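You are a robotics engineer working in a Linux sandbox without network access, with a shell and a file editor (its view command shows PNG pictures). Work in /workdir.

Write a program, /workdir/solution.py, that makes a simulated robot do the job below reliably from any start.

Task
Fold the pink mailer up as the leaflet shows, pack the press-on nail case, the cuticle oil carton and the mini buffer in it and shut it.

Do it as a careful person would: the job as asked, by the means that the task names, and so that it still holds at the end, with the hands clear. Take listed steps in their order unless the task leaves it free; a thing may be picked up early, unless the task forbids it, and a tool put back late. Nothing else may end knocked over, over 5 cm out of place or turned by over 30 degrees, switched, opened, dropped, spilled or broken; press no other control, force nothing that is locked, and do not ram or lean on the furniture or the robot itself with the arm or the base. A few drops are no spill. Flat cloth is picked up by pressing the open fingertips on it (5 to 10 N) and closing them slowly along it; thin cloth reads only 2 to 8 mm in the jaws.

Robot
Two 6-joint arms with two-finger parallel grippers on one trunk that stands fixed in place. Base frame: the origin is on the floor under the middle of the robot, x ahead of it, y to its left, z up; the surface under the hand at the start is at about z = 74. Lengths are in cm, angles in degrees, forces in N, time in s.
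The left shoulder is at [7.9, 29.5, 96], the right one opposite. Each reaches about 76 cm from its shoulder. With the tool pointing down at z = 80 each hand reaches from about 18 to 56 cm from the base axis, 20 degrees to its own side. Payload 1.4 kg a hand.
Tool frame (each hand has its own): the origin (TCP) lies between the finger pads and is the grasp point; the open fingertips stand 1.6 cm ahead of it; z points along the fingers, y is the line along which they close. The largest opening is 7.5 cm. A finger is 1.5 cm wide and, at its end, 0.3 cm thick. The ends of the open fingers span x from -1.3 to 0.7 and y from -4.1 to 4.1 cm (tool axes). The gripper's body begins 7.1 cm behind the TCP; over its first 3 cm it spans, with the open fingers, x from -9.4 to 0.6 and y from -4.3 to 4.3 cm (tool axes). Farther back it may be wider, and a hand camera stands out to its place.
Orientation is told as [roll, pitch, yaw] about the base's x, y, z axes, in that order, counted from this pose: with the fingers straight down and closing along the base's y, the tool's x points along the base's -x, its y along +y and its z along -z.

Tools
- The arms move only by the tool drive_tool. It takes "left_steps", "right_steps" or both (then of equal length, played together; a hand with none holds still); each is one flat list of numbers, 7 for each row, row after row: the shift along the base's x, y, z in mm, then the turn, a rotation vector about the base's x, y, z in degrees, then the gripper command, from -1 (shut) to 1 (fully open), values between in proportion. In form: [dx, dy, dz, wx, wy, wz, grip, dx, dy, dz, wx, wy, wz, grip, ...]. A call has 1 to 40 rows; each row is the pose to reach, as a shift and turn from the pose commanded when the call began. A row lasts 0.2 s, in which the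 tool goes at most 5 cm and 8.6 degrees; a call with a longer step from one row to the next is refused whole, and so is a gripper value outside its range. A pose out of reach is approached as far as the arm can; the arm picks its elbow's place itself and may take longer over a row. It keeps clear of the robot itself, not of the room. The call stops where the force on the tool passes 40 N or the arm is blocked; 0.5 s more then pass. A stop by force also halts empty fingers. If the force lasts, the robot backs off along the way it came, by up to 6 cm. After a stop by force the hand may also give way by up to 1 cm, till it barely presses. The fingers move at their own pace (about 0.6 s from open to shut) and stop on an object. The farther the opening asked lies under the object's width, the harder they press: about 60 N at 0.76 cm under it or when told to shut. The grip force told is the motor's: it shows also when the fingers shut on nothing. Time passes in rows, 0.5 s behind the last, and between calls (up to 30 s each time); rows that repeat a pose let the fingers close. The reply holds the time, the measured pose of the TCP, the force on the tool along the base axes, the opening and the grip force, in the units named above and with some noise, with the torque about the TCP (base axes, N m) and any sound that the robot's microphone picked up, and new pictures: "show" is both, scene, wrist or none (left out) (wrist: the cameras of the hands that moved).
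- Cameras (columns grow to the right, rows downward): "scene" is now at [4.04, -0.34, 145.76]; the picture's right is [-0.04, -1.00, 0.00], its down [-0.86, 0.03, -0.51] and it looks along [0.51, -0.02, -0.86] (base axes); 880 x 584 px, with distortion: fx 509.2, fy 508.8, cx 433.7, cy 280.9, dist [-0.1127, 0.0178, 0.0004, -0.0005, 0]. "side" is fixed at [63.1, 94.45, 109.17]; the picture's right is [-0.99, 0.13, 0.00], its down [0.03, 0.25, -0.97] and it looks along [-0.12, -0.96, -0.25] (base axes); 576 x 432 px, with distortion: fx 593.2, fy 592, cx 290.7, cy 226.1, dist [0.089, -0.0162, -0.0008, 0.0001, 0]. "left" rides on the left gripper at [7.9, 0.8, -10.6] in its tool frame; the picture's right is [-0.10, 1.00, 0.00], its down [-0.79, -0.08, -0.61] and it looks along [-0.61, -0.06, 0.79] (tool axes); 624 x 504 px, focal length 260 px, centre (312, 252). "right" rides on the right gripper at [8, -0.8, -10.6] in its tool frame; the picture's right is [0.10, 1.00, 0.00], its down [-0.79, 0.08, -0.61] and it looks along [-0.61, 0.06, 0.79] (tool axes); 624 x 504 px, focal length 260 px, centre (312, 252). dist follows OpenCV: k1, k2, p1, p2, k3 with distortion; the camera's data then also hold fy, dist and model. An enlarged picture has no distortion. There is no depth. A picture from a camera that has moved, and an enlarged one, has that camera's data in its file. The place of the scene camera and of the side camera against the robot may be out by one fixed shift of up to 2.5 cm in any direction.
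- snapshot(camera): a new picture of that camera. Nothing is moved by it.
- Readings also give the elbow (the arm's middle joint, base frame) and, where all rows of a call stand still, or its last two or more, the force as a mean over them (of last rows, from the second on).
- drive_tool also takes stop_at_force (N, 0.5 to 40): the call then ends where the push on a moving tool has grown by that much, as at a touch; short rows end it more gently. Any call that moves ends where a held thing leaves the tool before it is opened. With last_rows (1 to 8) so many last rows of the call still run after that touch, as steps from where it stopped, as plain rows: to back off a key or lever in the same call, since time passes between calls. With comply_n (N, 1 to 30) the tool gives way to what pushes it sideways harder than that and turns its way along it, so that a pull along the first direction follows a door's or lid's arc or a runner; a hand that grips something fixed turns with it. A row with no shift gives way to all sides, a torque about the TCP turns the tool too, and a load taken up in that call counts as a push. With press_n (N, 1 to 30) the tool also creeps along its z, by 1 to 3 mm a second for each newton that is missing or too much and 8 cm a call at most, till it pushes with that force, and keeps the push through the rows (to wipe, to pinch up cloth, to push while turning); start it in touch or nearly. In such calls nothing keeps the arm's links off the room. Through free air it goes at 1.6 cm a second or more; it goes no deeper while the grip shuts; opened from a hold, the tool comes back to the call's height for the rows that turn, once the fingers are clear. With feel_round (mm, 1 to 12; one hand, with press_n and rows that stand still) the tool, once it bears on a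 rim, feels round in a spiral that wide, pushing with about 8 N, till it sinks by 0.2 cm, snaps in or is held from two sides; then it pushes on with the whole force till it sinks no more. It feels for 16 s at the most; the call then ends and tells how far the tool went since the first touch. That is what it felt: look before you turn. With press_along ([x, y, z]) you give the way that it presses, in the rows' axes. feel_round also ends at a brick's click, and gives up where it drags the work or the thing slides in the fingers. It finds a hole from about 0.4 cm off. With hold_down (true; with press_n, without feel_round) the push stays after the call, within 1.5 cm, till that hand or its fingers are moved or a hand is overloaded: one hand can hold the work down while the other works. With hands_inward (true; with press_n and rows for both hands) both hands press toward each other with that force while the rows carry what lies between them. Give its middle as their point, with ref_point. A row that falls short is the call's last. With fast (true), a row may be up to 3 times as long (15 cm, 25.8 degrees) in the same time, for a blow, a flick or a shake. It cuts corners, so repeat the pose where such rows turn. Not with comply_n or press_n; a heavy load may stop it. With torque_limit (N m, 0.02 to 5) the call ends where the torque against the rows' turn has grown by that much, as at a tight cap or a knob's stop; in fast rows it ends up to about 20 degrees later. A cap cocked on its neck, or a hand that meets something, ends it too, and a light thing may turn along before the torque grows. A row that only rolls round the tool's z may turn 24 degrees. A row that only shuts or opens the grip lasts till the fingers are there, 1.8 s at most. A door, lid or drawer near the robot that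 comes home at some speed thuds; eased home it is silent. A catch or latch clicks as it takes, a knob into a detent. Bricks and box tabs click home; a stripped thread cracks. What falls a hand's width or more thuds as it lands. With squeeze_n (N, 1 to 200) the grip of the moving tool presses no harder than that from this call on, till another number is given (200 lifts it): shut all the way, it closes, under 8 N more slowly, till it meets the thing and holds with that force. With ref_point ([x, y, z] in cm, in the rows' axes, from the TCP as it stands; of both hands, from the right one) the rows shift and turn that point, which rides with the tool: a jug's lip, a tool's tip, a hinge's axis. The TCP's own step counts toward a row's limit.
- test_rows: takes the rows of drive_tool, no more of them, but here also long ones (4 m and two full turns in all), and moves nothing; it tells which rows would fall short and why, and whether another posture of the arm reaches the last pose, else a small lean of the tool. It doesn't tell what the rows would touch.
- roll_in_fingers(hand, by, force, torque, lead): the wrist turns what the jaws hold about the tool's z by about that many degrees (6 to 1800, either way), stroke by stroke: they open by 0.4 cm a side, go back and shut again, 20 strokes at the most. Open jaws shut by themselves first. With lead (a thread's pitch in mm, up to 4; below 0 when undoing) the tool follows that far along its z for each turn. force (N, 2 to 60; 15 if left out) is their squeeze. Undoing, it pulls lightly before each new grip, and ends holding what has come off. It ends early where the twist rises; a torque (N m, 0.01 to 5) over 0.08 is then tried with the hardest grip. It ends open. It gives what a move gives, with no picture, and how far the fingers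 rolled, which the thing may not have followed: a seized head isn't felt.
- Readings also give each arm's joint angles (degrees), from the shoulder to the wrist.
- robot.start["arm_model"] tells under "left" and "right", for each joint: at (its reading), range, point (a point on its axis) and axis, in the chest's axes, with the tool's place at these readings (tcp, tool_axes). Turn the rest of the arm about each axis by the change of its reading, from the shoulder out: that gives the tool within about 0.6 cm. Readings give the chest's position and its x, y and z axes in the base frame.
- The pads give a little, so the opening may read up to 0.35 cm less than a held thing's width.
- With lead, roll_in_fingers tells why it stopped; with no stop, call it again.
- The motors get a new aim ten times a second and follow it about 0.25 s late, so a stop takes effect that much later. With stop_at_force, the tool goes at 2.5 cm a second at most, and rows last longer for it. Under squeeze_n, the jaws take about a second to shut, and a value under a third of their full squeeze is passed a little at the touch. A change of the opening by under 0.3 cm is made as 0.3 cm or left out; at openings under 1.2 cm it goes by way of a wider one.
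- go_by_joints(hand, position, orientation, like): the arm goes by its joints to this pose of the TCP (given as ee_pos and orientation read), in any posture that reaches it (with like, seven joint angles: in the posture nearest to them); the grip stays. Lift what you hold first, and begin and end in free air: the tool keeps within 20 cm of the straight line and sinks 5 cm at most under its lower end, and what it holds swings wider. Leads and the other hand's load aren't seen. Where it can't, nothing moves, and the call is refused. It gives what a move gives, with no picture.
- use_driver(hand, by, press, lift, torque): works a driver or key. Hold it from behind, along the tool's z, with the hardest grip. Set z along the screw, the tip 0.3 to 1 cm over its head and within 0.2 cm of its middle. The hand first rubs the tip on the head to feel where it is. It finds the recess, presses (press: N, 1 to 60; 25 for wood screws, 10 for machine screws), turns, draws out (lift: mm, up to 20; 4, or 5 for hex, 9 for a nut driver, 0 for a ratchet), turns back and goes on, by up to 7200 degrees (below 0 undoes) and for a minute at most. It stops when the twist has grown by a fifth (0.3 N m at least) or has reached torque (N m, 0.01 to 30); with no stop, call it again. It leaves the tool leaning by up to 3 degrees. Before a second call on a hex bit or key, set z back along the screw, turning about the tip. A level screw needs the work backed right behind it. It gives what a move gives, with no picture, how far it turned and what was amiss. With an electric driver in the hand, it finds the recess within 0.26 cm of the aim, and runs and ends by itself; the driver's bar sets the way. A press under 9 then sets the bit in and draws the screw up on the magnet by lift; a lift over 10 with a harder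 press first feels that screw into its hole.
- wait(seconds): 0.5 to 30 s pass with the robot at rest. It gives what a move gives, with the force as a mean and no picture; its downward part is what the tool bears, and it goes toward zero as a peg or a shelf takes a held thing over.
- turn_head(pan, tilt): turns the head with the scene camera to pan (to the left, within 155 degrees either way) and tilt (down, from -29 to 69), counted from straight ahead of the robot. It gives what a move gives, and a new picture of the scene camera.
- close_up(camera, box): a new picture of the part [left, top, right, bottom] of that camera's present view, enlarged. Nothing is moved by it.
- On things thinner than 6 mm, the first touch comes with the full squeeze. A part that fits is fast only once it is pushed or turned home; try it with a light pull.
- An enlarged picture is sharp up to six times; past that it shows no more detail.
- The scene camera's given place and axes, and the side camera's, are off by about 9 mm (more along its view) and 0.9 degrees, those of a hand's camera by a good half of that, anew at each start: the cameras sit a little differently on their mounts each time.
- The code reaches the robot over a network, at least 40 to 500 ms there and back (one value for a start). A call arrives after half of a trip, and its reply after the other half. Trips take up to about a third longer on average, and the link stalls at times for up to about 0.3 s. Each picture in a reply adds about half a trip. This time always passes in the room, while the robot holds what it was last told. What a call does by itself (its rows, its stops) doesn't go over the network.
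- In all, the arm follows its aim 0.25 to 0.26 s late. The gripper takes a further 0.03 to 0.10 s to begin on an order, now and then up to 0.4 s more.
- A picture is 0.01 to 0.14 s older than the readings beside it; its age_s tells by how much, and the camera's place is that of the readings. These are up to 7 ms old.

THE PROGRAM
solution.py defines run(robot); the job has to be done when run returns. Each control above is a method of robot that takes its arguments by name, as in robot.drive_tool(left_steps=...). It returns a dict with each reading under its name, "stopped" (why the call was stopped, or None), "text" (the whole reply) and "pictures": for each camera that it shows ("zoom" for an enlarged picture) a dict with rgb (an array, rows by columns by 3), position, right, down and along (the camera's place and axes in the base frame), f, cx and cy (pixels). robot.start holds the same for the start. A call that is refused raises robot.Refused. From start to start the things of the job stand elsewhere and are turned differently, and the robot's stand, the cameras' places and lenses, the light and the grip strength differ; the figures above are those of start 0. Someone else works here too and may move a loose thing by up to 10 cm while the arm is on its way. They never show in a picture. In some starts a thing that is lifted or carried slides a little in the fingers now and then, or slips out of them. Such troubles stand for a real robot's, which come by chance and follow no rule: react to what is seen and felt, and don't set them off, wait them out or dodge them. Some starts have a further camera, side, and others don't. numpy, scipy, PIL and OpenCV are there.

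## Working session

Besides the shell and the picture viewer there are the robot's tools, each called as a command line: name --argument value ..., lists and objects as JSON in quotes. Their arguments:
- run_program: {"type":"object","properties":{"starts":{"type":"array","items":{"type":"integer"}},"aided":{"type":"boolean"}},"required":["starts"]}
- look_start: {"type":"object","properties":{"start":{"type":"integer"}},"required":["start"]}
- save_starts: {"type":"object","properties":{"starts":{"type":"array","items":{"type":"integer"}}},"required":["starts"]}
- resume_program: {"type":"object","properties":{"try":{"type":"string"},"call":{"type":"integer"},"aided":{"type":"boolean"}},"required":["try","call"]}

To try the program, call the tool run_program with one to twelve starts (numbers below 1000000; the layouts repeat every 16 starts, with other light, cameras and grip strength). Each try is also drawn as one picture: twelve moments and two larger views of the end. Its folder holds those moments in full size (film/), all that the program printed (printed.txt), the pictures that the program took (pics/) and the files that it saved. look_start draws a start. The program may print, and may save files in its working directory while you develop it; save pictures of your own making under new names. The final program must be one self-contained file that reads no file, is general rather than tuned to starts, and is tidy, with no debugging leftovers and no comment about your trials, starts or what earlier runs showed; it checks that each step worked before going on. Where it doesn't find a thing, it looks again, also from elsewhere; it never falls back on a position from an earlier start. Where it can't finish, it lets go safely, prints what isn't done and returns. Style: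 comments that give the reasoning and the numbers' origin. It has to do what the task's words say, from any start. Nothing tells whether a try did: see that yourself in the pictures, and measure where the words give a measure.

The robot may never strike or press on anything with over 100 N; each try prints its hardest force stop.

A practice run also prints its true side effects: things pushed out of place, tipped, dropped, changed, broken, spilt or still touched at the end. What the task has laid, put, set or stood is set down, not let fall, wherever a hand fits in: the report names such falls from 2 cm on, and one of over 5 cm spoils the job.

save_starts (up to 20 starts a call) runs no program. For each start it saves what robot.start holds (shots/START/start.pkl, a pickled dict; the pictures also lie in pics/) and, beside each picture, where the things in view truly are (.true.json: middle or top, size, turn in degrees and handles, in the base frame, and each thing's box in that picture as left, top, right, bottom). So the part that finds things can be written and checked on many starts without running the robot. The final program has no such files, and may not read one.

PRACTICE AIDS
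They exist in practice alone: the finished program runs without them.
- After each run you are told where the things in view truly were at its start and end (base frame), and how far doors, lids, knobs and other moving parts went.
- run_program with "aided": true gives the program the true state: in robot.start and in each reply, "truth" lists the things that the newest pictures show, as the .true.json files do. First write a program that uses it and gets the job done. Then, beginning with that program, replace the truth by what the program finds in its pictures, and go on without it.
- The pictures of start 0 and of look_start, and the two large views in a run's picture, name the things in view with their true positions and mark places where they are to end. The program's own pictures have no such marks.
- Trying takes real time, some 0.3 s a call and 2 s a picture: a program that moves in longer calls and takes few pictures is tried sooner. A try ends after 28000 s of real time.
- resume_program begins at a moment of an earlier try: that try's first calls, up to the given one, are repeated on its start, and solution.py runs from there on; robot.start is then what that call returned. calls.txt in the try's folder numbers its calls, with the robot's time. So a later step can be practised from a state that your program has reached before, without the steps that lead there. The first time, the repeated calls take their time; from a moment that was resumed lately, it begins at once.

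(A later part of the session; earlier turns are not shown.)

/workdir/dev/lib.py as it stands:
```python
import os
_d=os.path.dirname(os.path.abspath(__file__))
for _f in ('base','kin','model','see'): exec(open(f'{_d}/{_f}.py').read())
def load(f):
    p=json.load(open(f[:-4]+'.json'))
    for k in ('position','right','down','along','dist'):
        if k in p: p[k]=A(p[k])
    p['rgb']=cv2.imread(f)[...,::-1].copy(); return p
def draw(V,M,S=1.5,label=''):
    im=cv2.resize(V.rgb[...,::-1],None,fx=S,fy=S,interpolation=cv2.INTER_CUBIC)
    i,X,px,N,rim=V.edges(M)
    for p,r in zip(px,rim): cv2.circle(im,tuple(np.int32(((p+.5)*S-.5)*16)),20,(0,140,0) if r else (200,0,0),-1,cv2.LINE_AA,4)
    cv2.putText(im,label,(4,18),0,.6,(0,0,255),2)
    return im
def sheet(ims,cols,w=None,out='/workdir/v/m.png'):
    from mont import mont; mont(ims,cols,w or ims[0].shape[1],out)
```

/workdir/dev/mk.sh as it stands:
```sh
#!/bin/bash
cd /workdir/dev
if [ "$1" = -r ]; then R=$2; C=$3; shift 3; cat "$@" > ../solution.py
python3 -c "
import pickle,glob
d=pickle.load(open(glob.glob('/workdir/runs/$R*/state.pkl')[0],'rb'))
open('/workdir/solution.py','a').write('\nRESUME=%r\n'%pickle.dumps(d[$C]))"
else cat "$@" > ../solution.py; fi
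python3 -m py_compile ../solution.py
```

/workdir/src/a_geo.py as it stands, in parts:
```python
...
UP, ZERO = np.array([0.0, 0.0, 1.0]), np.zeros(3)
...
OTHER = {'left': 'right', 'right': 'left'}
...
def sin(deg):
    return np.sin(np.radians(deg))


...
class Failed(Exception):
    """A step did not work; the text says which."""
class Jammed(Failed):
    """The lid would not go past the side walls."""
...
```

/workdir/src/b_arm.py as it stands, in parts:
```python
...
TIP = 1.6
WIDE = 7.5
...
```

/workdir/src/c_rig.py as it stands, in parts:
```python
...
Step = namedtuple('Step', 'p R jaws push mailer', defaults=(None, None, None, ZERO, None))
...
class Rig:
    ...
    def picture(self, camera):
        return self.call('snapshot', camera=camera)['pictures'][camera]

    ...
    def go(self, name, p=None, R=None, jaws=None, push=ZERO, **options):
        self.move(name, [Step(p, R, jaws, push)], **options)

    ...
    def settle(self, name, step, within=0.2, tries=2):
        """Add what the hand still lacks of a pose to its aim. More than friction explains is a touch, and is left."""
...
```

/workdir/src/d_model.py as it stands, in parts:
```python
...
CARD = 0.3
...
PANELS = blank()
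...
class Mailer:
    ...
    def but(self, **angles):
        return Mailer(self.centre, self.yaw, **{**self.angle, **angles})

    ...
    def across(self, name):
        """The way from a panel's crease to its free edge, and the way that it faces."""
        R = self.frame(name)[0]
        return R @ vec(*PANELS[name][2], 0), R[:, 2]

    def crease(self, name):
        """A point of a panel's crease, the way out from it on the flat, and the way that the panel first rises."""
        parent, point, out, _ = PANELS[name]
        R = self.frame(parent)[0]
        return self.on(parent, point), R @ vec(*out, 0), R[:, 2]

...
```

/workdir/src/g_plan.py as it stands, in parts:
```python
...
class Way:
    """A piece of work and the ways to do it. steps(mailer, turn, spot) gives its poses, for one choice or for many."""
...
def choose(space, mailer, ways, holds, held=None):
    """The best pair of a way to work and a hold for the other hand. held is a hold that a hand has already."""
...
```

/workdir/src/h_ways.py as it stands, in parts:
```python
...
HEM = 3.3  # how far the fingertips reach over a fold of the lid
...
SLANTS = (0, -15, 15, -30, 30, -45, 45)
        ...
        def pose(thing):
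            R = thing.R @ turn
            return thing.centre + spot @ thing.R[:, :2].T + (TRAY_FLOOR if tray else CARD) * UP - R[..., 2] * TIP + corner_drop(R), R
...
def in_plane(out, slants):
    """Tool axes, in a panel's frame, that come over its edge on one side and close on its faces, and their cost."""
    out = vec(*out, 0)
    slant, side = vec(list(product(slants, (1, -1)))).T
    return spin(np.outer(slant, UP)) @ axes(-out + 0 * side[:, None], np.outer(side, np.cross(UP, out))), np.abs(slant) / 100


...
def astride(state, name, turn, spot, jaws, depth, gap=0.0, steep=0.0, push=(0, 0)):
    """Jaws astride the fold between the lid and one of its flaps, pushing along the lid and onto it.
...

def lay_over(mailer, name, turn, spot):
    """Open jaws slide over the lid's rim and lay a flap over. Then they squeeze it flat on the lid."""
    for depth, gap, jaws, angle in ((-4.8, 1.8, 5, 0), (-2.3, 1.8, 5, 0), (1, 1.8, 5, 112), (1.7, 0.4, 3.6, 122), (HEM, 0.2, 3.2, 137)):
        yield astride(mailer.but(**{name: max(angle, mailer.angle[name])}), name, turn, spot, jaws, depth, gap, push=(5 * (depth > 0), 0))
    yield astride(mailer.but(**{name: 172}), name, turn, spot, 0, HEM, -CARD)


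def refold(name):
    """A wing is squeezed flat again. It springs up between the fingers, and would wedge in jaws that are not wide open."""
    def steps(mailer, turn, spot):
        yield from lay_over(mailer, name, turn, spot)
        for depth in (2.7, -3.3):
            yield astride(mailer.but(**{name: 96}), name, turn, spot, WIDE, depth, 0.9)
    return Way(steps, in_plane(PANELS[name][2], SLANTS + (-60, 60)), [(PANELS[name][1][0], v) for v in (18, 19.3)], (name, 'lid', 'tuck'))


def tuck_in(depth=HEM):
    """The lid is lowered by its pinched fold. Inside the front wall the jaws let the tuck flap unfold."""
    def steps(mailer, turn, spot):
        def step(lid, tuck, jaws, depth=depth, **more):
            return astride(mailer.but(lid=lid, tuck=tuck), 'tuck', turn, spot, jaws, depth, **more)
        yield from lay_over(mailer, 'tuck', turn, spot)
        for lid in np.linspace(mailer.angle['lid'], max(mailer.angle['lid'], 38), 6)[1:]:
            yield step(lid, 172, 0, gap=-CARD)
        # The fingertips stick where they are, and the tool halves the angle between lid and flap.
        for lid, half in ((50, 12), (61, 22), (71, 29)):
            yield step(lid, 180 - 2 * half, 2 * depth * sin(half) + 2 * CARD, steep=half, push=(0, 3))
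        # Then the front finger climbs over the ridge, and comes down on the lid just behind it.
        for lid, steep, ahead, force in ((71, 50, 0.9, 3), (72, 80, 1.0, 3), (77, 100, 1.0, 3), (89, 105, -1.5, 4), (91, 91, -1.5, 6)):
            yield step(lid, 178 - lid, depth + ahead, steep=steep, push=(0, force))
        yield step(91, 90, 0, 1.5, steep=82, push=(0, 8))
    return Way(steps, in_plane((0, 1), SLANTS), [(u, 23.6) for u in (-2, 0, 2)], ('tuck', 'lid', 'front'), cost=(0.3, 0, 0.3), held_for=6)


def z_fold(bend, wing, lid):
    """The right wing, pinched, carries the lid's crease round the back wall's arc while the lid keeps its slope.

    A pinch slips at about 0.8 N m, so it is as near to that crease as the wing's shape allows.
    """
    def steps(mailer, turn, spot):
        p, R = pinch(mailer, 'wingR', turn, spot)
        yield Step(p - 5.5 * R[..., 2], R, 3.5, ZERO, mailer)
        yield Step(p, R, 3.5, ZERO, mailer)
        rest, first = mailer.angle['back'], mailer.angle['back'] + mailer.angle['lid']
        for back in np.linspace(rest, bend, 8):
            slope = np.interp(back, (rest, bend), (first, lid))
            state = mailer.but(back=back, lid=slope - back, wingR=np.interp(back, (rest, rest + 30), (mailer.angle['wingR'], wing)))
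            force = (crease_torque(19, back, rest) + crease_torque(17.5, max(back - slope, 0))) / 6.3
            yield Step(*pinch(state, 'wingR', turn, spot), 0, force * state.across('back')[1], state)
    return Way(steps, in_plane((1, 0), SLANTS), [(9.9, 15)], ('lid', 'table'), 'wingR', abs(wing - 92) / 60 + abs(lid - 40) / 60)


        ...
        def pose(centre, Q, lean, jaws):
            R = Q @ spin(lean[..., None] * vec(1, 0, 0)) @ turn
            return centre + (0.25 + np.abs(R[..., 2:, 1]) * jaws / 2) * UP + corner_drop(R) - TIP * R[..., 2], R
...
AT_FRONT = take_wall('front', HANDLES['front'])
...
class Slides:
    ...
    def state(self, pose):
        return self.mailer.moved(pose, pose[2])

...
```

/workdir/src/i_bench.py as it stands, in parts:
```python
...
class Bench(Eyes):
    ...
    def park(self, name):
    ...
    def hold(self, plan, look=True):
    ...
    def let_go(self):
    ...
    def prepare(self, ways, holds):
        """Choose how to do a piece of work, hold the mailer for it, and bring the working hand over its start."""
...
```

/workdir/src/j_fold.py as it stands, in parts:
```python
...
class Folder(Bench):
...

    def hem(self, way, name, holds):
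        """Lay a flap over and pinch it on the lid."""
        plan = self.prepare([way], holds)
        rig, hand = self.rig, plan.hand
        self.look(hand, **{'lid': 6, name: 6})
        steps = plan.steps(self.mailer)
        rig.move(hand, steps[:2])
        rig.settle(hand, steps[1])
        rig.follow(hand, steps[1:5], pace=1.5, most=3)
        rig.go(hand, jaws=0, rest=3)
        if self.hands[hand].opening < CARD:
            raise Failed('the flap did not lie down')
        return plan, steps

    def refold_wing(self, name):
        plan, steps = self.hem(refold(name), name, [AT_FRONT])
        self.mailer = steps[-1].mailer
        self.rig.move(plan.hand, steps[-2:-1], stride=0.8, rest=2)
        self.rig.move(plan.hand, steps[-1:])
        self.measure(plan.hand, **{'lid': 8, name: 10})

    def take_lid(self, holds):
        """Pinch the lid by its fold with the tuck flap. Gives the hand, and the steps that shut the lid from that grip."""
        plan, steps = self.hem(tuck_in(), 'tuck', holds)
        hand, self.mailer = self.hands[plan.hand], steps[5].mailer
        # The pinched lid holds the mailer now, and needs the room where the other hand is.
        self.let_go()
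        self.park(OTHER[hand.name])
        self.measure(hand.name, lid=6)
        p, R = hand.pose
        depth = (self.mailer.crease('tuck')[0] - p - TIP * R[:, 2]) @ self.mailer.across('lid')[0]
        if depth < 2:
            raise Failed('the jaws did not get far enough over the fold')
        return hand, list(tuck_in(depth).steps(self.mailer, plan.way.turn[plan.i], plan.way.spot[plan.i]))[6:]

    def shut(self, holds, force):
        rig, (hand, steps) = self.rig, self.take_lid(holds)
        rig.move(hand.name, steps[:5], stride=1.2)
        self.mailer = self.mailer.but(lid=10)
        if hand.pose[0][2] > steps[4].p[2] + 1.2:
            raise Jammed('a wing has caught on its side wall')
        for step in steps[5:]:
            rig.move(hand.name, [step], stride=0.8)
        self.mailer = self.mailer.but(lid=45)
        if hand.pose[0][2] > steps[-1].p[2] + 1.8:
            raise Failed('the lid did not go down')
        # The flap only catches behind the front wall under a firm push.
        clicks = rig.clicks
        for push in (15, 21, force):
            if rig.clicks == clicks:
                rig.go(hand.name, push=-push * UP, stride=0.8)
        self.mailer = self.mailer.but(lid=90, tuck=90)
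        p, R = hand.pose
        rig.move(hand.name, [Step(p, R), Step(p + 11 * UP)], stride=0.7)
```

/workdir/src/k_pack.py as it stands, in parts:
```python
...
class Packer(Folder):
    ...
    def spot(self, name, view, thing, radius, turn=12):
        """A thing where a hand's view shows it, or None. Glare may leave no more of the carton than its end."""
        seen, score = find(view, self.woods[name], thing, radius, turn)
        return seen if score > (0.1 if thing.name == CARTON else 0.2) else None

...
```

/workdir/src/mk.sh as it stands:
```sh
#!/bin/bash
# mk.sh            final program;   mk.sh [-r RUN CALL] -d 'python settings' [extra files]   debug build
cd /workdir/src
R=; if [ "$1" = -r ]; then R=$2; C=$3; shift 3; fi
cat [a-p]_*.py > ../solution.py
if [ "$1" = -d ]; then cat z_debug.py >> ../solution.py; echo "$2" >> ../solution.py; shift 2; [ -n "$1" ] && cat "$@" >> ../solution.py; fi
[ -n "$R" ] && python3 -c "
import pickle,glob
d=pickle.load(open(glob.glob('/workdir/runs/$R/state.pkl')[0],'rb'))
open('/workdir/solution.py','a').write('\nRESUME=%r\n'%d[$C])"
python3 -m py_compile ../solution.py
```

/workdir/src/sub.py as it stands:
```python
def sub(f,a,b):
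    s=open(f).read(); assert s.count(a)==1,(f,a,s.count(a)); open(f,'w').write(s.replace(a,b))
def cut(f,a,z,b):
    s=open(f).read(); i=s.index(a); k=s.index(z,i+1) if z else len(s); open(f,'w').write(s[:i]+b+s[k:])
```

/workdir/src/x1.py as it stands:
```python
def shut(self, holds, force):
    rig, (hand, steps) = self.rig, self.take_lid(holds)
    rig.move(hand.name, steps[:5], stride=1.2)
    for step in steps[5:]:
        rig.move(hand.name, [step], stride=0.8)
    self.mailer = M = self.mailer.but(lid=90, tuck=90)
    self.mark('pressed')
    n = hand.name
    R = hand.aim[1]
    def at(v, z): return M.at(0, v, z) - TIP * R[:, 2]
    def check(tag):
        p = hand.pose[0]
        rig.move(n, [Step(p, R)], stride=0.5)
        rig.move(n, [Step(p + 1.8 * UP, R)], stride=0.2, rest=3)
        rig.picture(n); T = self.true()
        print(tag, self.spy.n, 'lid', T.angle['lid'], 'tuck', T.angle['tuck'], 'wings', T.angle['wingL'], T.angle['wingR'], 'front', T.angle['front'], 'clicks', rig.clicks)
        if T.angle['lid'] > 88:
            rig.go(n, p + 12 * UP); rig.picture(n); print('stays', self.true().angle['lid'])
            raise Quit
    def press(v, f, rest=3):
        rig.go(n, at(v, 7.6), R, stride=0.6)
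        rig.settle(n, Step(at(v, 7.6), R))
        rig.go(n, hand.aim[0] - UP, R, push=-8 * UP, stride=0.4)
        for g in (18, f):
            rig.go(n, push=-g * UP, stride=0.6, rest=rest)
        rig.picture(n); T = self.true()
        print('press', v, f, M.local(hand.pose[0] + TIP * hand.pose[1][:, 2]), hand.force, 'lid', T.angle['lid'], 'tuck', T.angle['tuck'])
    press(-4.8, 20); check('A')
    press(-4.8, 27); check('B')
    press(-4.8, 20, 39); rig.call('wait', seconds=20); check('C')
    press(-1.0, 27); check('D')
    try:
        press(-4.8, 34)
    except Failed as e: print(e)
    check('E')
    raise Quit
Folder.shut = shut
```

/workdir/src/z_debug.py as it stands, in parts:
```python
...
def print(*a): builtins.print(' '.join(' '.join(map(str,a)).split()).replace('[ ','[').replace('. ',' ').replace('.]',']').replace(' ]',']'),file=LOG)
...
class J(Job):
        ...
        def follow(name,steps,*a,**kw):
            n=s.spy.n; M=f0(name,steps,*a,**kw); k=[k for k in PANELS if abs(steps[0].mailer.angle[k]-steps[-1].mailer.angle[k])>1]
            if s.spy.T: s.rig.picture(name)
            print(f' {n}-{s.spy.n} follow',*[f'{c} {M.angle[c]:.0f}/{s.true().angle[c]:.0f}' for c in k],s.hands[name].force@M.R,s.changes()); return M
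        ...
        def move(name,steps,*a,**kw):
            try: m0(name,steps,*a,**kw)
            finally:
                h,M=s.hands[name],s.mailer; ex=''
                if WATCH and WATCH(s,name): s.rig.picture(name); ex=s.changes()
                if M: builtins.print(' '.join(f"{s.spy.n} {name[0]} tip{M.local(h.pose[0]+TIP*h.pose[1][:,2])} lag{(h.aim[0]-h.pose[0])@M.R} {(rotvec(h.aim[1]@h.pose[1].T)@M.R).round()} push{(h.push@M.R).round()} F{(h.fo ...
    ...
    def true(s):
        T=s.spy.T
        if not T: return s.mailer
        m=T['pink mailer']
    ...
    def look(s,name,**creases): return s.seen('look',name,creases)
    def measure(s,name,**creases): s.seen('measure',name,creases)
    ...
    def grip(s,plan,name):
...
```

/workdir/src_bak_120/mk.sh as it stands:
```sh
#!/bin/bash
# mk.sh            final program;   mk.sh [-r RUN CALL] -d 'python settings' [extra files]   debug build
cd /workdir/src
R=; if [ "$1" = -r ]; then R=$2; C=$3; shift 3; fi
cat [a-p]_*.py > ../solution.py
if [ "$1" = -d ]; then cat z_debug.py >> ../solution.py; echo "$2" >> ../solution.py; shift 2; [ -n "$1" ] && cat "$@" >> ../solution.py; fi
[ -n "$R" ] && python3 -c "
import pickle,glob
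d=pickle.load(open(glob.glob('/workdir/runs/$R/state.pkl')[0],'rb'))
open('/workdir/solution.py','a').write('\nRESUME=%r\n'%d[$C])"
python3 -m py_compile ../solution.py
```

```bash
cd /workdir/src; cat g_plan.py lib.py fmap.py
```

```text
# ---------------------------------------------------------------- planning

ROOMY = 2.5                                      # more clearance than this is no better
CHEST = vec(-50, -50, 78.5), vec(17.1, 50, 86.4)  # the plate under the arms, and the centimetre round it that the robot guards
PARKED = {name: fk(name, vec(-25, 0, 75, 68, 90, 0)) for name in HANDS}  # high at the sides, out of the head's view
# A hand is steered by its fingertips, so a gap counts for more there than at the wrist. They may touch what they work on.
WORTH = np.r_[np.interp(BALLS[:, 2], (-8, 1.6), (1, 3)), np.ones(9)]
BULK = np.flatnonzero(np.r_[(BALLS[:, 3] > 1) | (BALLS[:, 2] > 1), np.ones(9)])  # the balls that can meet the other arm
AT_WORK = np.r_[np.where(BALLS[:, 2] > -3, 9, 0), np.zeros(9)]
PINCHING = np.where(np.arange(len(WORTH)) < FINGER_BALLS, 9, 0)


def ball_gaps(X, r, Y, s):
    """The least gap between each set of balls X[i] and the balls Y."""
    squares = dot(X, X)[..., None] + dot(Y, Y) - 2 * X @ Y.T
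    return (np.sqrt(np.maximum(squares, 0)) - s - r[:, None]).min((-1, -2))


def worry(room):
    """The cost of a clearance. Added up, these costs keep one narrow place from excusing another."""
    return 3 * np.exp(-np.clip(room, -9, 9) / 1.5)


def brace(steps):
    """A hand that presses the mailer down also pushes against half of the other's level push, or it would be dragged along."""
    return -0.5 * np.reshape([step.push + 0 * step.p for step in steps[2:]], (-1, 3)).mean(0) * (1, 1, 0)


class Space:
    """Where an arm may be: inside its limits, and clear of robot, table, mailer and whatever else stands there."""

    def __init__(self):
        self.table, self.things, self.loads = None, {}, {}
        self.bias = {name: np.zeros(6) for name in HANDS}

    def commanded(self, hand, P, R, push):
        """The joint angles that the robot is asked for. It is these that it keeps in range and clear of itself."""
        q = ik(hand, P, R)[0] - self.bias[hand]
        return q + give(hand, q, push + 0 * P)

    def bulk(self, hand, P, R, jaws, push):
        X, r, _ = body(hand, *fk(hand, self.commanded(hand, P, R, push)), jaws)
        return np.float32(X[:, BULK]), np.float32(r[BULK])

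    def reach(self, hand, P, R, push=ZERO):
        """The room to the joints' limits, 5 degrees to the centimetre."""
        room = (ik(hand, P, R, self.bias[hand])[1] - 3) / 5
        if push.any():
            q = self.commanded(hand, P, R, 1.2 * push)
            room = np.minimum(room, np.minimum(q - RANGES[:, 0], RANGES[:, 1] - q).min(-1) / 5 + 1.5)
        return room

    def gap(self, X, mailer, way=None):
        """How far points are from the table, the mailer and the low things. Panels that lie flat are part of the table."""
        gaps = {name: mailer.gap(name, X) for name in PANELS if mailer.outline(name)[:, 2].max() > TABLE + 0.7}
        gaps.update({name: thing.gap(X) for name, thing in self.things.items()}, table=X[..., 2] - TABLE)
        return np.min([gap + (way.allowance(name) if way else 0) for name, gap in gaps.items()], 0)

    def room(self, hand, P, R, jaws, mailer, way=None, other=None):
        """The clearance of poses in cm."""
        X, r, _ = body(hand, P, R, jaws)
        near, far = self.gap(X, mailer, way), np.minimum(box_gap(X, *CHEST), self.table.gap(X))
        room = np.minimum(np.minimum((near - r) * WORTH, far - r).min(-1), self.reach(hand, P, R))
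        if hand in self.loads:
            room = np.minimum(room, 1.5 * self.gap(P[:, None] + self.loads[hand] @ np.swapaxes(R, -1, -2), mailer).min(-1))
        return room if other is None else np.minimum(room, ball_gaps(X, r, *other) - 1)

    def rate(self, hand, steps, way, other=None):
        """The least clearance along the steps for each of the choices that they hold."""
        room = np.minimum(np.min([self.reach(hand, step.p, step.R, step.push) for step in steps], 0), ROOMY)
        for step in steps:
            i = np.flatnonzero(room > -0.5)
            room[i] = np.minimum(room[i], self.room(hand, step.p[i], step.R[i], step.jaws, step.mailer, way, other))
            if step.push.any():
                X, r = self.bulk(hand, step.p[i], step.R[i], step.jaws, (1.2 * step.push + 0 * step.p)[i])
                room[i] = np.minimum(room[i], (box_gap(X, *CHEST) - r).min(-1) - 0.3)
        return room

    def route(self, hand, start, goal, jaws, mailer, other):
        """Poses that lead from one pose to another through free air, and their least clearance."""
        def lifted(pose, rise, back):
            p, R = pose
            return [(p + rise * k * (UP * (1 - back) - R[:, 2] * back), R) for k in (.25, .5, .75, 1)]
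        lifts = [(0, 0), (4, 0), (4, 1), (9, 0), (9, 1)]
        vias = list(product((0, 6, 13, 22), (0, 0.35, 0.75)))
        parked, best = ik(hand, *PARKED[hand])[0], None
        for first, last, (rise, inward) in sorted(product(lifts, lifts, vias), key=lambda c: c[0][0] + c[1][0] + c[2][0] + 25 * c[2][1]):
            up, down = lifted(start, *first), lifted(goal, *last)[::-1]
            a, b = ik(hand, *up[-1])[0], ik(hand, *down[0])[0]
            p, R = fk(hand, (a + b) / 2 * (1 - inward) + parked * inward)
            via, k = ik(hand, p + rise * UP, R)[0], np.linspace(0, 1, 2 + int(np.abs(b - a).max() / 7 + rise / 2 + 10 * inward))[:, None]
            poses = up + list(zip(*fk(hand, a + (b - a) * k + 4 * k * (1 - k) * (via - (a + b) / 2)))) + down + [goal]
            P, R = map(np.array, zip(*poses))
            room = self.room(hand, P, R, jaws, mailer, None, other)
            # The ends are as close to things as the work needs; from there the clearance has to grow.
            wanted = np.min([np.full(len(P), 2.0)] + [room[i] + 0.3 * norm(P - P[i]) for i in (0, -1)], 0)
            lack = (wanted - room).max() + max(0.0, min(room[0], 0) - room.min())
            if best is None or lack < best[0] - 0.1:
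                best = lack, poses, room.min() - min(room[0], 0)
            if best[0] < 0.25:
                break
        return best[1:]


def turns(out, leans, tilts, twists):
    """Tool axes in the mailer's frame, and a cost: leaning toward out and along the crease, closing along out."""
    out = vec(*out, 0)
    lean, tilt, twist = vec(list(product(leans, tilts, twists))).T
    along = np.cross(UP, out)
    R = spin(np.outer(lean, along)) @ spin(np.outer(tilt, out)) @ spin(np.outer(twist, UP)) @ axes(-UP, along)
    return R, np.abs(lean - leans[0]) / 80 + np.abs(tilt) / 80 + np.abs(wrap(twist, 180)) / 200


def leaning(leans, headings=8, rolls=12):
    """Tool axes that lean by these angles in every direction and are rolled every way, and their leans."""
    lean, heading, roll = vec([c for c in product(leans, np.arange(headings) * 360 / headings, np.arange(rolls) * 360 / rolls)
                               if c[0] or not c[1]]).T
    return spin(arm_plane(heading)[0] * lean[:, None]) @ spin(np.outer(roll, UP)) @ axes(-UP, vec(1, 0, 0)), lean


class Way:
    """A piece of work and the ways to do it. steps(mailer, turn, spot) gives its poses, for one choice or for many."""

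    def __init__(self, steps, turned, spots, touching=(), pinched=None, cost=0.0, held_for=None):
        self.steps, self.touching, self.pinched, self.held_for = steps, touching, pinched, held_for
        self.turn, self.cost = np.repeat(turned[0], len(spots), 0), np.add.outer(turned[1], cost + np.zeros(len(spots))).ravel()
        self.spot = np.tile(vec(spots), (len(turned[0]), 1))

    def allowance(self, name):
        return PINCHING if name == self.pinched else AT_WORK * (name in self.touching)


class Plan:
    """One way, the hand that takes it, and the other hand's hold."""

    def __init__(self, way, i, hand, hold, room, score):
        self.way, self.i, self.hand, self.hold, self.room, self.score = way, i, hand, hold, room, score

    def steps(self, mailer):
        return list(self.way.steps(mailer, self.way.turn[self.i], self.way.spot[self.i]))


def alone(space, mailer, way, hand, other, like=None):
    """The best way for one hand beside the balls of the other arm, with the tool turned much like a given one."""
    steps = list(way.steps(mailer, way.turn, way.spot))
    room = space.rate(hand, steps, way, other)
    score = -worry(room) - way.cost - (0 if like is None else norm(rotvec(steps[0].R @ like.T)) / 60)
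    i = np.argmax(np.where(room > 0, score, room - 99))
    return Plan(way, i, hand, None, room[i], score[i])


def hold_options(space, mailer, holds, hand, states, held):
    """The holds that have room in all these states of the mailer, cheapest first: cost, room, way, number, pose, jaws and push."""
    options = []
    for hold in holds:
        first, second, *_, last = hold.steps(mailer, hold.turn, hold.spot)
        room = space.rate(hand, [first, second] + [last._replace(mailer=state) for state in states], hold)
        cost = hold.cost + worry(room) - 0.8 * (np.arange(len(room)) == held.i if held and held.way is hold and held.hand == hand else 0)
        options += [(cost[j], room[j], hold, j, last.p[j], last.R[j], last.jaws, last.push) for j in np.flatnonzero(room > -0.5)]
    return sorted(options, key=lambda option: option[0])[:400]


def choose(space, mailer, ways, holds, held=None):
    """The best pair of a way to work and a hold for the other hand. held is a hold that a hand has already."""
    best = None

    def beats(cost):
        return -cost > (best.score + 0.03 if best else -99)
    for way, hand in product(ways, HANDS):
        steps = list(way.steps(mailer, way.turn, way.spot))
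        room = space.rate(hand, steps, way)
        cost, steps = way.cost + worry(room), steps[:way.held_for]
        order = [i for i in np.argsort(cost) if room[i] > -0.5 and beats(cost[i])]
        # The cheapest choices are much alike, and may all be in the holder's way.
        order = order[:15] + order[15:215:1 + len(order[15:215]) // 45]
        if order and not holds:
            best = Plan(way, order[0], hand, None, room[order[0]], -cost[order[0]])
        options = order and hold_options(space, mailer, holds, OTHER[hand], [steps[k].mailer for k in (0, len(steps) // 2, -1)], held)
        if not options:
            continue
        costs, rooms, kinds, numbers, P, R, jaws, pushes = map(np.array, zip(*options))
        # The arms have to stay apart both as they are and as they are commanded.
        holder = [space.bulk(OTHER[hand], P, R, jaws, led * (pushes + brace(steps) * (pushes[:, 2:] < -15))) for led in (0, 1)]
        for i in order:
            j = np.flatnonzero(beats(costs + cost[i] + worry(4)))
            if len(j):
                *poses, push = map(np.array, zip(*[(step.p[i], step.R[i], step.jaws, (step.push + 0 * step.p)[i]) for step in steps]))
                gaps = np.min([ball_gaps(Y[j], r, space.bulk(hand, *poses, led * push)[0].reshape(-1, 3), np.tile(r, len(steps))) - 1.2 - 0.8 * led
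                               for led, (Y, r) in enumerate(holder)], 0)
                total = cost[i] + costs[j] + worry(np.minimum(gaps - 1, 4))
                k = np.argmin(total)
                if beats(total[k]):
                    hold = Plan(kinds[j[k]], numbers[j[k]], OTHER[hand], None, rooms[j[k]], 0)
                    best = Plan(way, i, hand, hold, min(room[i], hold.room, gaps[k]), -total[k])
    return best


import glob as _g, json, os, sys, time, pickle
for _f in sorted(_g.glob('/workdir/src/[a-p]_*.py')): exec(compile(open(_f).read(), _f, 'exec'))
np.set_printoptions(precision=2, suppress=True, linewidth=200)
def load(f):
    p=json.load(open(f[:-4]+'.json'))
    for k in ('position','right','down','along','dist'):
        if k in p: p[k]=vec(p[k])
    p['rgb']=cv2.imread(f)[...,::-1].copy(); return p
def sheet(ims,cols,w=None,out='/workdir/v/m.png'):
    sys.path.append('/workdir/dev'); from mont import mont; mont(ims,cols,w or ims[0].shape[1],out)
def why(S,M,way,top=3,hands=HANDS):
    steps=list(way.steps(M,way.turn,way.spot))
    for h in hands:
        rows=[]
        for i in range(len(way.turn)):
            c={}
            for k,st in enumerate(steps):
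                X,r,m=body(h,st.p[i],st.R[i],st.jaws); q=ik(h,st.p[i],st.R[i])[0]; lim=np.minimum(q-RANGES[:,0],RANGES[:,1]-q)
                d={('J%d'%(lim.argmin()+1) if lim.min()<=m+1e-6 else 'reach'):((m-3)/5,'')}
                off=np.maximum(CHEST[0]-X,X-CHEST[1])
                G={'chest':norm(np.maximum(off,0))+np.minimum(off.max(-1),0),'table':X[:,2]-TABLE+way.allowance('table')}
                G.update({'thing%d'%n:t.gap(X) for n,t in enumerate([S.table,*S.things.values()])})
                G.update({n:(st.mailer.gap(n,X)+way.allowance(n)-r)*WORTH+r for n in PANELS if st.mailer.outline(n)[:,2].max()>TABLE+.5})
                for n,g in G.items(): b=(g-r).argmin(); d[n]=((g-r)[b],str(BALLS[b,:3].round()).replace('. ',' ') if b<len(BALLS) else 'arm')
                for n,(v,b) in d.items():
                    if n not in c or v<c[n][0]: c[n]=(v,k,b)
            w=sorted(c.items(),key=lambda e:e[1][0])[:3]; rows.append((w[0][1][0],i,w))
        for v,i,w in sorted(rows,key=lambda e:-e[0])[:top]:
            R=M.R.T@steps[1].R[i]; print('  ',h[0],i,'z',R[:,2].round(1),'x',R[:,0].round(1),way.spot[i],*[f'{n} {a:.1f}@{k}{b}' for n,(a,k,b) in w])
def top(p,z=74):
    X,Y=np.meshgrid(np.arange(105,10,-1/2),np.arange(62,-72,-1/2),indexing='ij')
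    m=project(p,np.stack([X,Y,0*X+z],-1).reshape(-1,3)).reshape(*X.shape,2)
    return lambda im:cv2.remap(im,np.float32(m),None,1)
def shot(s,cam='scene',run=102): return load(sorted(_g.glob(f'/workdir/runs/{run}_start{s}/pics/*{cam}.png'))[-1])
def truth(s): return {t['name']:t for t in json.load(open(f'/workdir/shots/{s}/pics/000_scene.true.json'))['things']}
SET=(0,1,2,3,4,5,6,7,8,11,12,14)
def headview(p):
    v=View(p); cv2.fillPoly(v.blind,[np.int32(project(p,vec([(18,y,85.4) for y in range(-45,46,5)]+[(0,45,85.4),(0,-45,85.4)])))],1); return v
def survey(s):
    v=headview(shot(s)); w=v.wood=wood_colour(v); M,q=find(v,w,Mailer((45,-5),0),40); M,f=fit(v,M,turn=.6,shift=1.5,place=9,yaw=9)
    tray,qt=find(v,w,Thing(TRAY,vec(55,5,TABLE),0),40,90); return v,M,tray,Table(v,w,M,tray),(q,f,qt)

def state(run,n):
    import zlib,base64
    src=open('/workdir/src/z_debug.py').read(); exec(src[src.index('def holds_table'):src.index('class Quit')],globals())
    st=pickle.loads(zlib.decompress(base64.b64decode(pickle.load(open(f'/workdir/runs/{run}/state.pkl','rb'))[n])))
    j=Job.__new__(Job); j.__dict__.update(dec(st['job'])); return j
def view(run,n):
    src=open('/workdir/src/z_debug.py').read(); exec(src[src.index('SHORT='):src.index('LOG=')]+src[src.index('def holds_table'):src.index('class Quit')],globals())
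    f=n if isinstance(n,str) else _g.glob(f'/workdir/runs/{run}/view{n:04d}*.pkl')[0]
    d=pickle.load(open(f,'rb')); v=View({**d['cam'],'rgb':cv2.imdecode(d['jpg'],1)[...,::-1].copy()},d['pivot']); v.turn,v.shift,v.wood=d['turn'],d['shift'],d['wood']
    v.blind=np.float32(np.unpackbits(d['blind'])[:v.pink.size].reshape(v.pink.shape)); v.M=dec(d['M']); v.truth=T=d['T']
    if T: m=T['pink mailer']; v.T=Mailer(m['centre'],m['yaw'],**{SHORT[''.join(w[0] for w in n.split()[2:])]:t['now'] for n,t in T.items() if 'now' in t and n.startswith('pink mailer')})
    return v
def draw(v,M):
    im=v.rgb[...,::-1].copy(); im[v.blind>0]=im[v.blind>0]*.7; i,X,px,N,rim,*_=v.edges(M)
    for p,r in zip(px,rim): cv2.circle(im,tuple(np.int32(p*16)),20,(0,140,0) if r else (200,0,0),-1,cv2.LINE_AA,4)
    return im
def tabim(v,tab):
    im=np.uint8(np.dstack([tab.map.of(v,v.rgb[...,k]) for k in (2,1,0)])); im[tab.free<0,2]=255; im[tab.inside<0]//=2; return im[::-1,::-1][20:215].copy()
_state=state
def state(run,n):
    j=_state(run,n); j.space.__dict__.setdefault('bias',{h:np.zeros(6) for h in HANDS}); return j
from lib import *
from multiprocessing import Pool
class NoTable:
    def gap(s,X): return 0*X[...,0]+9
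def free():
    S=Space(); S.table=NoTable(); return S
def _row(a):
    x,yaw=a; o=''
    for y in YS:
        M=Mailer((x,y),yaw,**ANG); ps=[choose(free(),M.but(**an),w,h) for an,w,h in WORKS]
        r=min(p.room if p else -1 for p in ps); o+='  . ' if r<0 else f'{ps[0].hand[0]}{min(99,int(r*10)):02d} '
    return o
def fmap(ang,works,xs=(34,39,44),ys=(-24,-16,-8,0),yaws=(-165,-145,-125,-105,-85)):
    global ANG,WORKS,YS; ANG,WORKS,YS=ang,works,ys
    with Pool(2) as P: rows=P.map(_row,[(x,w) for w in yaws for x in xs])
    print('x',xs,'y',ys)
    for k,w in enumerate(yaws): print(f'{w:5d}','| '.join(rows[k*len(xs):(k+1)*len(xs)]))
```

```bash
cd /workdir/src; python3 - <<'EOF'
from sub import *
cut('h_ways.py','def lay_over','def z_fold','''def lay_over(mailer, name, turn, spot):
    """Open jaws slide over the lid's rim and lay a flap over."""
    for depth, gap, jaws, angle in ((-4.8, 1.8, 5, 0), (-2.3, 1.8, 5, 0), (1, 1.8, 5, 112), (1.7, 0.4, 3.6, 122), (HEM, 0.2, 3.2, 137)):
        yield astride(mailer.but(**{name: max(angle, mailer.angle[name])}), name, turn, spot, jaws, depth, gap, push=(5 * (depth > 0), 0))


def refold(name):
    """A wing is squeezed flat again. It springs up between the fingers, and would wedge in jaws that are not wide open."""
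    def steps(mailer, turn, spot):
        yield from lay_over(mailer, name, turn, spot)
        yield astride(mailer.but(**{name: 172}), name, turn, spot, 0, HEM, -CARD)
        for depth in (2.7, -3.3):
            yield astride(mailer.but(**{name: 96}), name, turn, spot, WIDE, depth, 0.9)
    return Way(steps, in_plane(PANELS[name][2], SLANTS + (-60, 60)), [(PANELS[name][1][0], v) for v in (18, 19.3)], (name, 'lid', 'tuck'))


def tuck_in(depth=HEM):
    """The lid is lowered by its fold, with the tuck flap held back. Inside the front wall the jaws let it unfold.

    The flap is not squeezed flat, for it has to spring against that wall to hold the lid.
    """
    def steps(mailer, turn, spot):
        def step(lid, tuck, jaws, depth=depth, **more):
            return astride(mailer.but(lid=lid, tuck=tuck), 'tuck', turn, spot, jaws, depth, **more)
        yield from lay_over(mailer, 'tuck', turn, spot)
        # A push down along the upright lid keeps the mailer from sliding.
        for lid in np.maximum((-35, -15, 3, 20, 38), mailer.angle['lid']):
            yield step(lid, 142, 3.2, push=(np.interp(lid, (-35, -10, 10, 38), (2, 6, 6, 3)), min(3, (lid - mailer.angle['lid']) / 12)))
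        # By degrees the tool comes to halve the angle between lid and flap.
        for lid, half, steep in ((50, 21, 11), (61, 24, 21), (71, 29, 29)):
            yield step(lid, 180 - 2 * half, max(3.2, 2 * depth * sin(half) + 2 * CARD), steep=steep, push=(1, 3))
        # Then the front finger climbs over the ridge, and comes down on the lid just behind it.
        for lid, steep, ahead, force in ((71, 50, 0.9, 3), (72, 80, 1.0, 3), (77, 100, 1.0, 4), (89, 105, -1.5, 7), (91, 91, -1.5, 9)):
            yield step(lid, 178 - lid, depth + ahead, steep=steep, push=(0, force))
        yield step(91, 90, 0, 1.5, steep=82, push=(0, 10))
    return Way(steps, in_plane((0, 1), SLANTS), [(u, 23.6) for u in (-2, 0, 2)], ('tuck', 'lid', 'front'), cost=(0.3, 0, 0.3), held_for=7)


''')
cut('j_fold.py','    def hem(self','    def shut(self','''    def hem(self, way, name, holds):
        """Get the jaws astride a fold of the lid."""
        plan = self.prepare([way], holds)
        rig, hand = self.rig, plan.hand
        self.look(hand, **{'lid': 6, name: 6})
        steps = plan.steps(self.mailer)
        rig.move(hand, steps[:2])
        rig.settle(hand, steps[1])
        rig.follow(hand, steps[1:5], pace=1.5, most=3)
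        return plan, steps

    def refold_wing(self, name):
        plan, steps = self.hem(refold(name), name, [AT_FRONT])
        self.rig.go(plan.hand, jaws=0, rest=3)
        if self.hands[plan.hand].opening < CARD:
            raise Failed('the wing did not lie down')
        self.mailer = steps[-1].mailer
        self.rig.move(plan.hand, steps[-2:-1], stride=0.8, rest=2)
        self.rig.move(plan.hand, steps[-1:])
        self.measure(plan.hand, **{'lid': 8, name: 10})

    def take_lid(self, holds):
        """Take the lid by its fold with the tuck flap. Gives the hand, and the steps that shut the lid from that grip."""
        plan, steps = self.hem(tuck_in(), 'tuck', holds)
        hand, rest = self.hands[plan.hand], self.mailer.angle['lid']
        self.rig.move(hand.name, steps[5:7], stride=1)
        self.mailer = steps[6].mailer
        # The hand on the lid holds the mailer now, and needs the room where the other one is.
        self.let_go()
        self.park(OTHER[hand.name])
        self.measure(hand.name, lid=6)
        p, R = hand.pose
        depth = (self.mailer.crease('tuck')[0] - p - TIP * R[:, 2]) @ self.mailer.across('lid')[0]
        if depth < 2:
            raise Failed('the jaws did not get far enough over the fold')
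        return hand, list(tuck_in(depth).steps(self.mailer.but(lid=rest), plan.way.turn[plan.i], plan.way.spot[plan.i]))[7:]

''')
cut('j_fold.py','    def shut(self',None,'''    def shut(self, holds, force):
        rig, (hand, steps) = self.rig, self.take_lid(holds)
        for step in steps[:3]:
            rig.move(hand.name, [step], stride=1.2)
        self.mailer = self.mailer.but(lid=10)
        if hand.pose[0][2] > steps[2].p[2] + 1.2:
            raise Jammed('a wing has caught on its side wall')
        for step in steps[3:]:
            rig.move(hand.name, [step], stride=0.8)
        self.mailer = self.mailer.but(lid=45)
        if hand.pose[0][2] > steps[-1].p[2] + 1.8:
            raise Failed('the lid did not go down')
        # The flap only catches behind the front wall under a firm push.
        clicks = rig.clicks
        for push in (15, 21, force):
            if rig.clicks == clicks:
                rig.go(hand.name, push=-push * UP, stride=0.8)
        self.mailer = self.mailer.but(lid=90, tuck=90)
        p, R = hand.pose
        rig.move(hand.name, [Step(p, R), Step(p + 11 * UP)], stride=0.7)


''')
EOF
cat > t.py <<'EOF'
from lib import *
j=state('122_start13',822)
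for hf in (5,6,7,8):
    w=tuck_in(); w.held_for=hf
    p=choose(j.space,j.mailer,[w],[AT_FRONT]); print(hf,p and (p.room,p.hand,w.spot[p.i],p.hold.way.spot[p.hold.i]))
EOF
python3 t.py
```

```text
5 (np.float64(2.5), 'right', array([ 0. , 23.6]), array([ 4. , -8.6]))
6 (np.float64(2.5), 'right', array([ 0. , 23.6]), array([-4. , -8.6]))
7 (np.float32(1.9168868), 'right', array([ 0. , 23.6]), array([-4. , -8.6]))
8 (np.float64(0.20119159692336552), 'right', array([ 0. , 23.6]), array([-4. , -8.6]))
```

```bash
cd /workdir/src; python3 - <<'EOF'
from sub import *
sub('x1.py','''    rig.move(hand.name, steps[:5], stride=1.2)
    for step in steps[5:]:''','''    for step in steps:''')
sub('x1.py','''        if T.angle['lid'] > 88:
            rig.go(n, p + 12 * UP); rig.picture(n); print('stays', self.true().angle['lid'])
            raise Quit
''','')
sub('x1.py','Step(p + 1.8 * UP, R)','Step(at(-4, 8.6), R)')
cut('x1.py',"    press(-4.8, 20); check('A')","Folder.shut","""    check('0')
    press(-4.8, 20); check('A')
    press(-4.8, 28); check('B')
""")
EOF
./mk.sh -r 119_start13 763 -d 'TRIES=1; MAX_TIME=1500; WATCH=lambda s,n: s.last=="shut the lid"' x1.py
```

```text
(no output)
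```

resume_program --try "119_start13" --call 763 --aided true

```text
start 13: the program ran to its end; ended at 1782 s after 135 calls; force stops 0; side effects: none; picture: runs/123_start13/film.png
truly, at the start (base frame, cm): pink mailer middle [34.6, -12.1, 74.1], turned -148.0 degrees; press-on nail case middle [62.6, 8.4, 75.2], turned -180.0 degrees; pink mailer inside top [34.9, -12.4, 74.3], turned -148.0 degrees; cuticle oil carton middle [62.6, 15.6, 75.2], turned -180.0 degrees; mini buffer middle [62.6, 21.2, 75.2], turned -180.0 degrees; pink mailer front wall middle [29.8, -4.5, 74.1], turned to 0.0 degrees (shut 90.0, open 0.0); pink mailer right outer wall middle [23.6, -19.0, 74.1], turned to -0.0 degrees (shut 90.0, open 0.0); pink mailer back wall middle [39.5, -19.8, 74.1], turned to -0.0 degrees (shut 90.0, open 0.0); pink mailer right front ear middle [19.6, -11.0, 74.1], turned to -0.0 degrees (shut 90.0, open 0.0); pink mailer right wall top middle [20.7, -20.9, 74.1], turned to 0.0 degrees (shut 90.0, open 0.0); pink mailer left front ear middle [40.1, 1.9, 74.1], turned to -0.0 degrees (shut 90.0, open 0.0); pink mailer right back ear middle [29.2, -26.1, 74.1], turned to 0.0 degrees (shut 90.0, open 0.0); pink mailer right inner wall middle [17.8, -22.7, 74.1], turned to 0.0 degrees (shut 90.0, open 0.0); pink mailer left outer wall middle [45.6, -5.2, 74.1], turned to -0.0 degrees (shut 90.0, open 0.0); pink mailer left back ear middle [49.7, -13.2, 74.1], turned to 0.0 degrees (shut 90.0, open 0.0); pink mailer lid middle [44.2, -27.3, 74.1], turned to -0.0 degrees (shut 90.0, open 0.0)
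truly, at the end (base frame, cm): pink mailer middle [39.3, -9.3, 74.1], turned -171.0 degrees; cuticle oil carton middle [40.6, -6.2, 75.1], turned 9.0 degrees; mini buffer middle [33.9, -10.5, 75.1], turned 97.0 degrees; mailer leaflet middle [63.6, -49.7, 87.3], turned -120.0 degrees
truly, parts that move: pink mailer front wall turns from 90 (shut) to 0 (open) degrees: 0 at the start, 0 to 91.2 on the way, 89.3 at the end; pink mailer right outer wall turns from 90 (shut) to 0 (open) degrees: -0 at the start, -0 to 89.6 on the way, 89.6 at the end; pink mailer back wall turns from 90 (shut) to 0 (open) degrees: -0 at the start, -0 to 91.2 on the way, 91.1 at the end; pink mailer right front ear turns from 90 (shut) to 0 (open) degrees: -0 at the start, -0 to 89.5 on the way, 89.5 at the end; pink mailer right wall top turns from 90 (shut) to 0 (open) degrees: 0 at the start, 0 to 89.7 on the way, 89.6 at the end; pink mailer left front ear turns from 90 (shut) to 0 (open) degrees: -0 at the start, -0 to 89.5 on the way, 89.5 at the end; pink mailer right back ear turns from 90 (shut) to 0 (open) degrees: 0 at the start, 0 to 89.5 on the way, 89.5 at the end; pink mailer right inner wall turns from 90 (shut) to 0 (open) degrees: 0 at the start, 0 to 89.8 on the way, 89.8 at the end
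The mailer is folded, packed and shut.
```

```bash
cd /workdir/src; tail -16 ../runs/123_start13/log.txt | cut -c1-200; W=190 ./tt 123_start13 835 885
```

```text
808 look r by0.6 [-0.2 0.3 -0.7][1 1 1] lid~-62/-62 tuck~0/1 topL~90/80 innerL~90/99 d[-0.4 0.1]1 {y=-10.0}
812 grip tuck 0.22
822 measure r by0.3 [0 -0.3 -1.2][-2 3 2] lid~-52/-50 tuck~71/69 wingR~94/94 wingL~98/95 topL~90/80 innerL~90/99 d[-0.2 0.2]-1 {lid=-50 tuck=69}
== 822 shut the lid (229s, t=1685)
822 PLAN tuck_in 1.6 r [0 23.6] z[-0.5 0.1 -0.9] x[0.9 0.1 -0.5] | l [-4 -8.6] z[-0.3 -0 -1] x[1 -0 -0.3]
825 look r by0.5 [0.1 0.8 -0.1][1 1 1] lid~-51/-50 tuck~70/69 topL~90/80 innerL~90/99 d[-0.2 0.2]-1
831-840 follow tuck 137/140 [-0.4 5.3 4.5]
850 measure r by0.7 [-0.1 -0.5 -0.7][-1 1 2] lid~-8/-13 topL~90/80 innerL~90/99 d[-0.2 0.1]-1
== 874 pressed (361s, t=1735)
0 877 lid 91.1 tuck 90.3 wings 95.3 93.7 front 89.2 clicks 0
press -4.8 20 [0.9 -4.3 5.9] [-1.2 0.1 24] lid 91.2 tuck 90.1
A 886 lid 91.0 tuck 89.1 wings 95.3 93.7 front 89.3 clicks 0
press -4.8 28 [1.2 -4.1 5.4] [-0.6 1.7 30.9] lid 91.2 tuck 89.0
B 895 lid 91.0 tuck 88.6 wings 95.3 93.7 front 89.3 clicks 0
898 stock lid~90/91 tuck~91/89 topL~90/80 innerL~90/99 d[-0.2 0.2]-1 {tuck=89}
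The mailer is folded, packed and shut.
835 r [0.4 13.8 13.4] lag[-0.4 -0 0] p[-1 -4 -3] F[-1 9 4] o5.04 {tuck=115}
837 r [0.3 11.8 13.4] lag[-0.3 0.5 -0.1] p[-2 -5 -3] F[-4 6 1] o3.46 {lid=-54 tuck=129}
839 r [0.2 11.3 12.6] lag[-0.2 0.2 -0.1] p[-1 -4 -3] F[-0 5 4] o3.28 {tuck=140}
842 r [0.2 5.1 14.4] lag[-0.2 1.4 0.2] p[-0 -4 -4] F[-1 2 -1] o3.02 {lid=-10 tuck=144}
844 l [-4.1 -5.7 2.9] lag[0.2 -0.2 -0.6] F[5 -11 0] o3.04 {lid=-12}
846 l [-2.7 -5.1 8] lag[0.4 -0.4 0] F[-1 -0 -2] o3.04
848 l [-8.1 -54.1 37.7] lag[-0 -0.5 -0.3] F[-3 -0 3] o7.5
852 r [0.5 3 13.2] lag[-0.5 1 0.9] p[-0 -3 -6] F[4 3 1] o3.07 {lid=11 tuck=147}
854 r [0.6 1.1 11.9] lag[-0.6 0.7 1.3] p[-0 -1 -6] F[4 3 1] o3.07 {lid=29}
856 r [0.8 -0.1 10.2] lag[-0.7 -0 1.4] p[0 -1 -4] F[4 7 -0] o3.08 {lid=46}
858 r [0.5 -0.7 10] lag[-0.5 -0.5 0.6] p[-0 -1 -3] F[4 7 2] o3.1 {lid=49}
860 r [0.5 -1.7 9] lag[-0.5 -0.5 0.3] p[0 -1 -3] F[5 7 4] o3.53 {lid=59 tuck=140}
862 r [0.5 -2.2 7.6] lag[-0.4 -0.7 0.2] p[0 -0 -3] F[4 7 4] o3.92 {lid=69 tuck=134}
864 r [0.4 -2.9 8] lag[-0.4 -0.6 0.3] p[0 -1 -3] F[-3 -4 1] o4.39 {lid=72 tuck=119}
866 r [0.4 -2.9 9.6] lag[-0.4 -0.8 -0.3] p[-0 -1 -3] F[-3 -3 5] o4.58 {lid=68 tuck=106}
868 r [0.4 -3 9.2] lag[-0.4 -0.7 0.1] p[-0 -1 -4] F[-3 -2 3] o4.43 {lid=78 tuck=100}
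870 r [0.9 -3 6.9] lag[-0.9 0.1 0.1] p[0 -0 -7] F[6 3 10] o2.1 {lid=91 tuck=91}
872 r [0.9 -3.1 6.4] lag[-0.9 0.1 0] p[-0 0 -9] F[5 2 14] o2.12
874 r [0.8 -2.7 6.4] lag[-0.8 -1.2 0] p[-0 0 -10] F[5 4 13] o0.0 {y=-9.3}
875 r [0.6 -2.5 6.7] lag[0.2 -0.3 -0.3] F[-3 -5 2] o0.0
876 r [0.1 -3.3 8.6] lag[-0.1 -0.7 -0] F[0 1 -3] o0.0
878 r [-0.1 -4.3 7.6] lag[0 -0.5 -0] F[4 5 2] o0.0
879 r [0.1 -4.6 7.6] lag[-0 -0.6 0] F[4 6 0] o0.0
880 r [0.5 -4.5 6.4] lag[-0.4 -0.7 0.2] p[0 0 -8] F[1 -0 14] o0.0
881 r [0.7 -4.4 6.1] lag[-0.6 -0.7 0.5] p[0 0 -18] F[1 0 23] o0.0
882 r [0.9 -4.3 5.9] lag[-0.8 -0.9 0.7] p[0 0 -20] F[1 -0 24] o0.0
884 r [0.3 -4.2 6.7] lag[0.5 -0.2 -0.7] F[-4 -6 1] o0.0
885 r [0.4 -3.6 8.1] lag[-0.4 -0.4 0.5] F[1 -1 -4] o0.0
```

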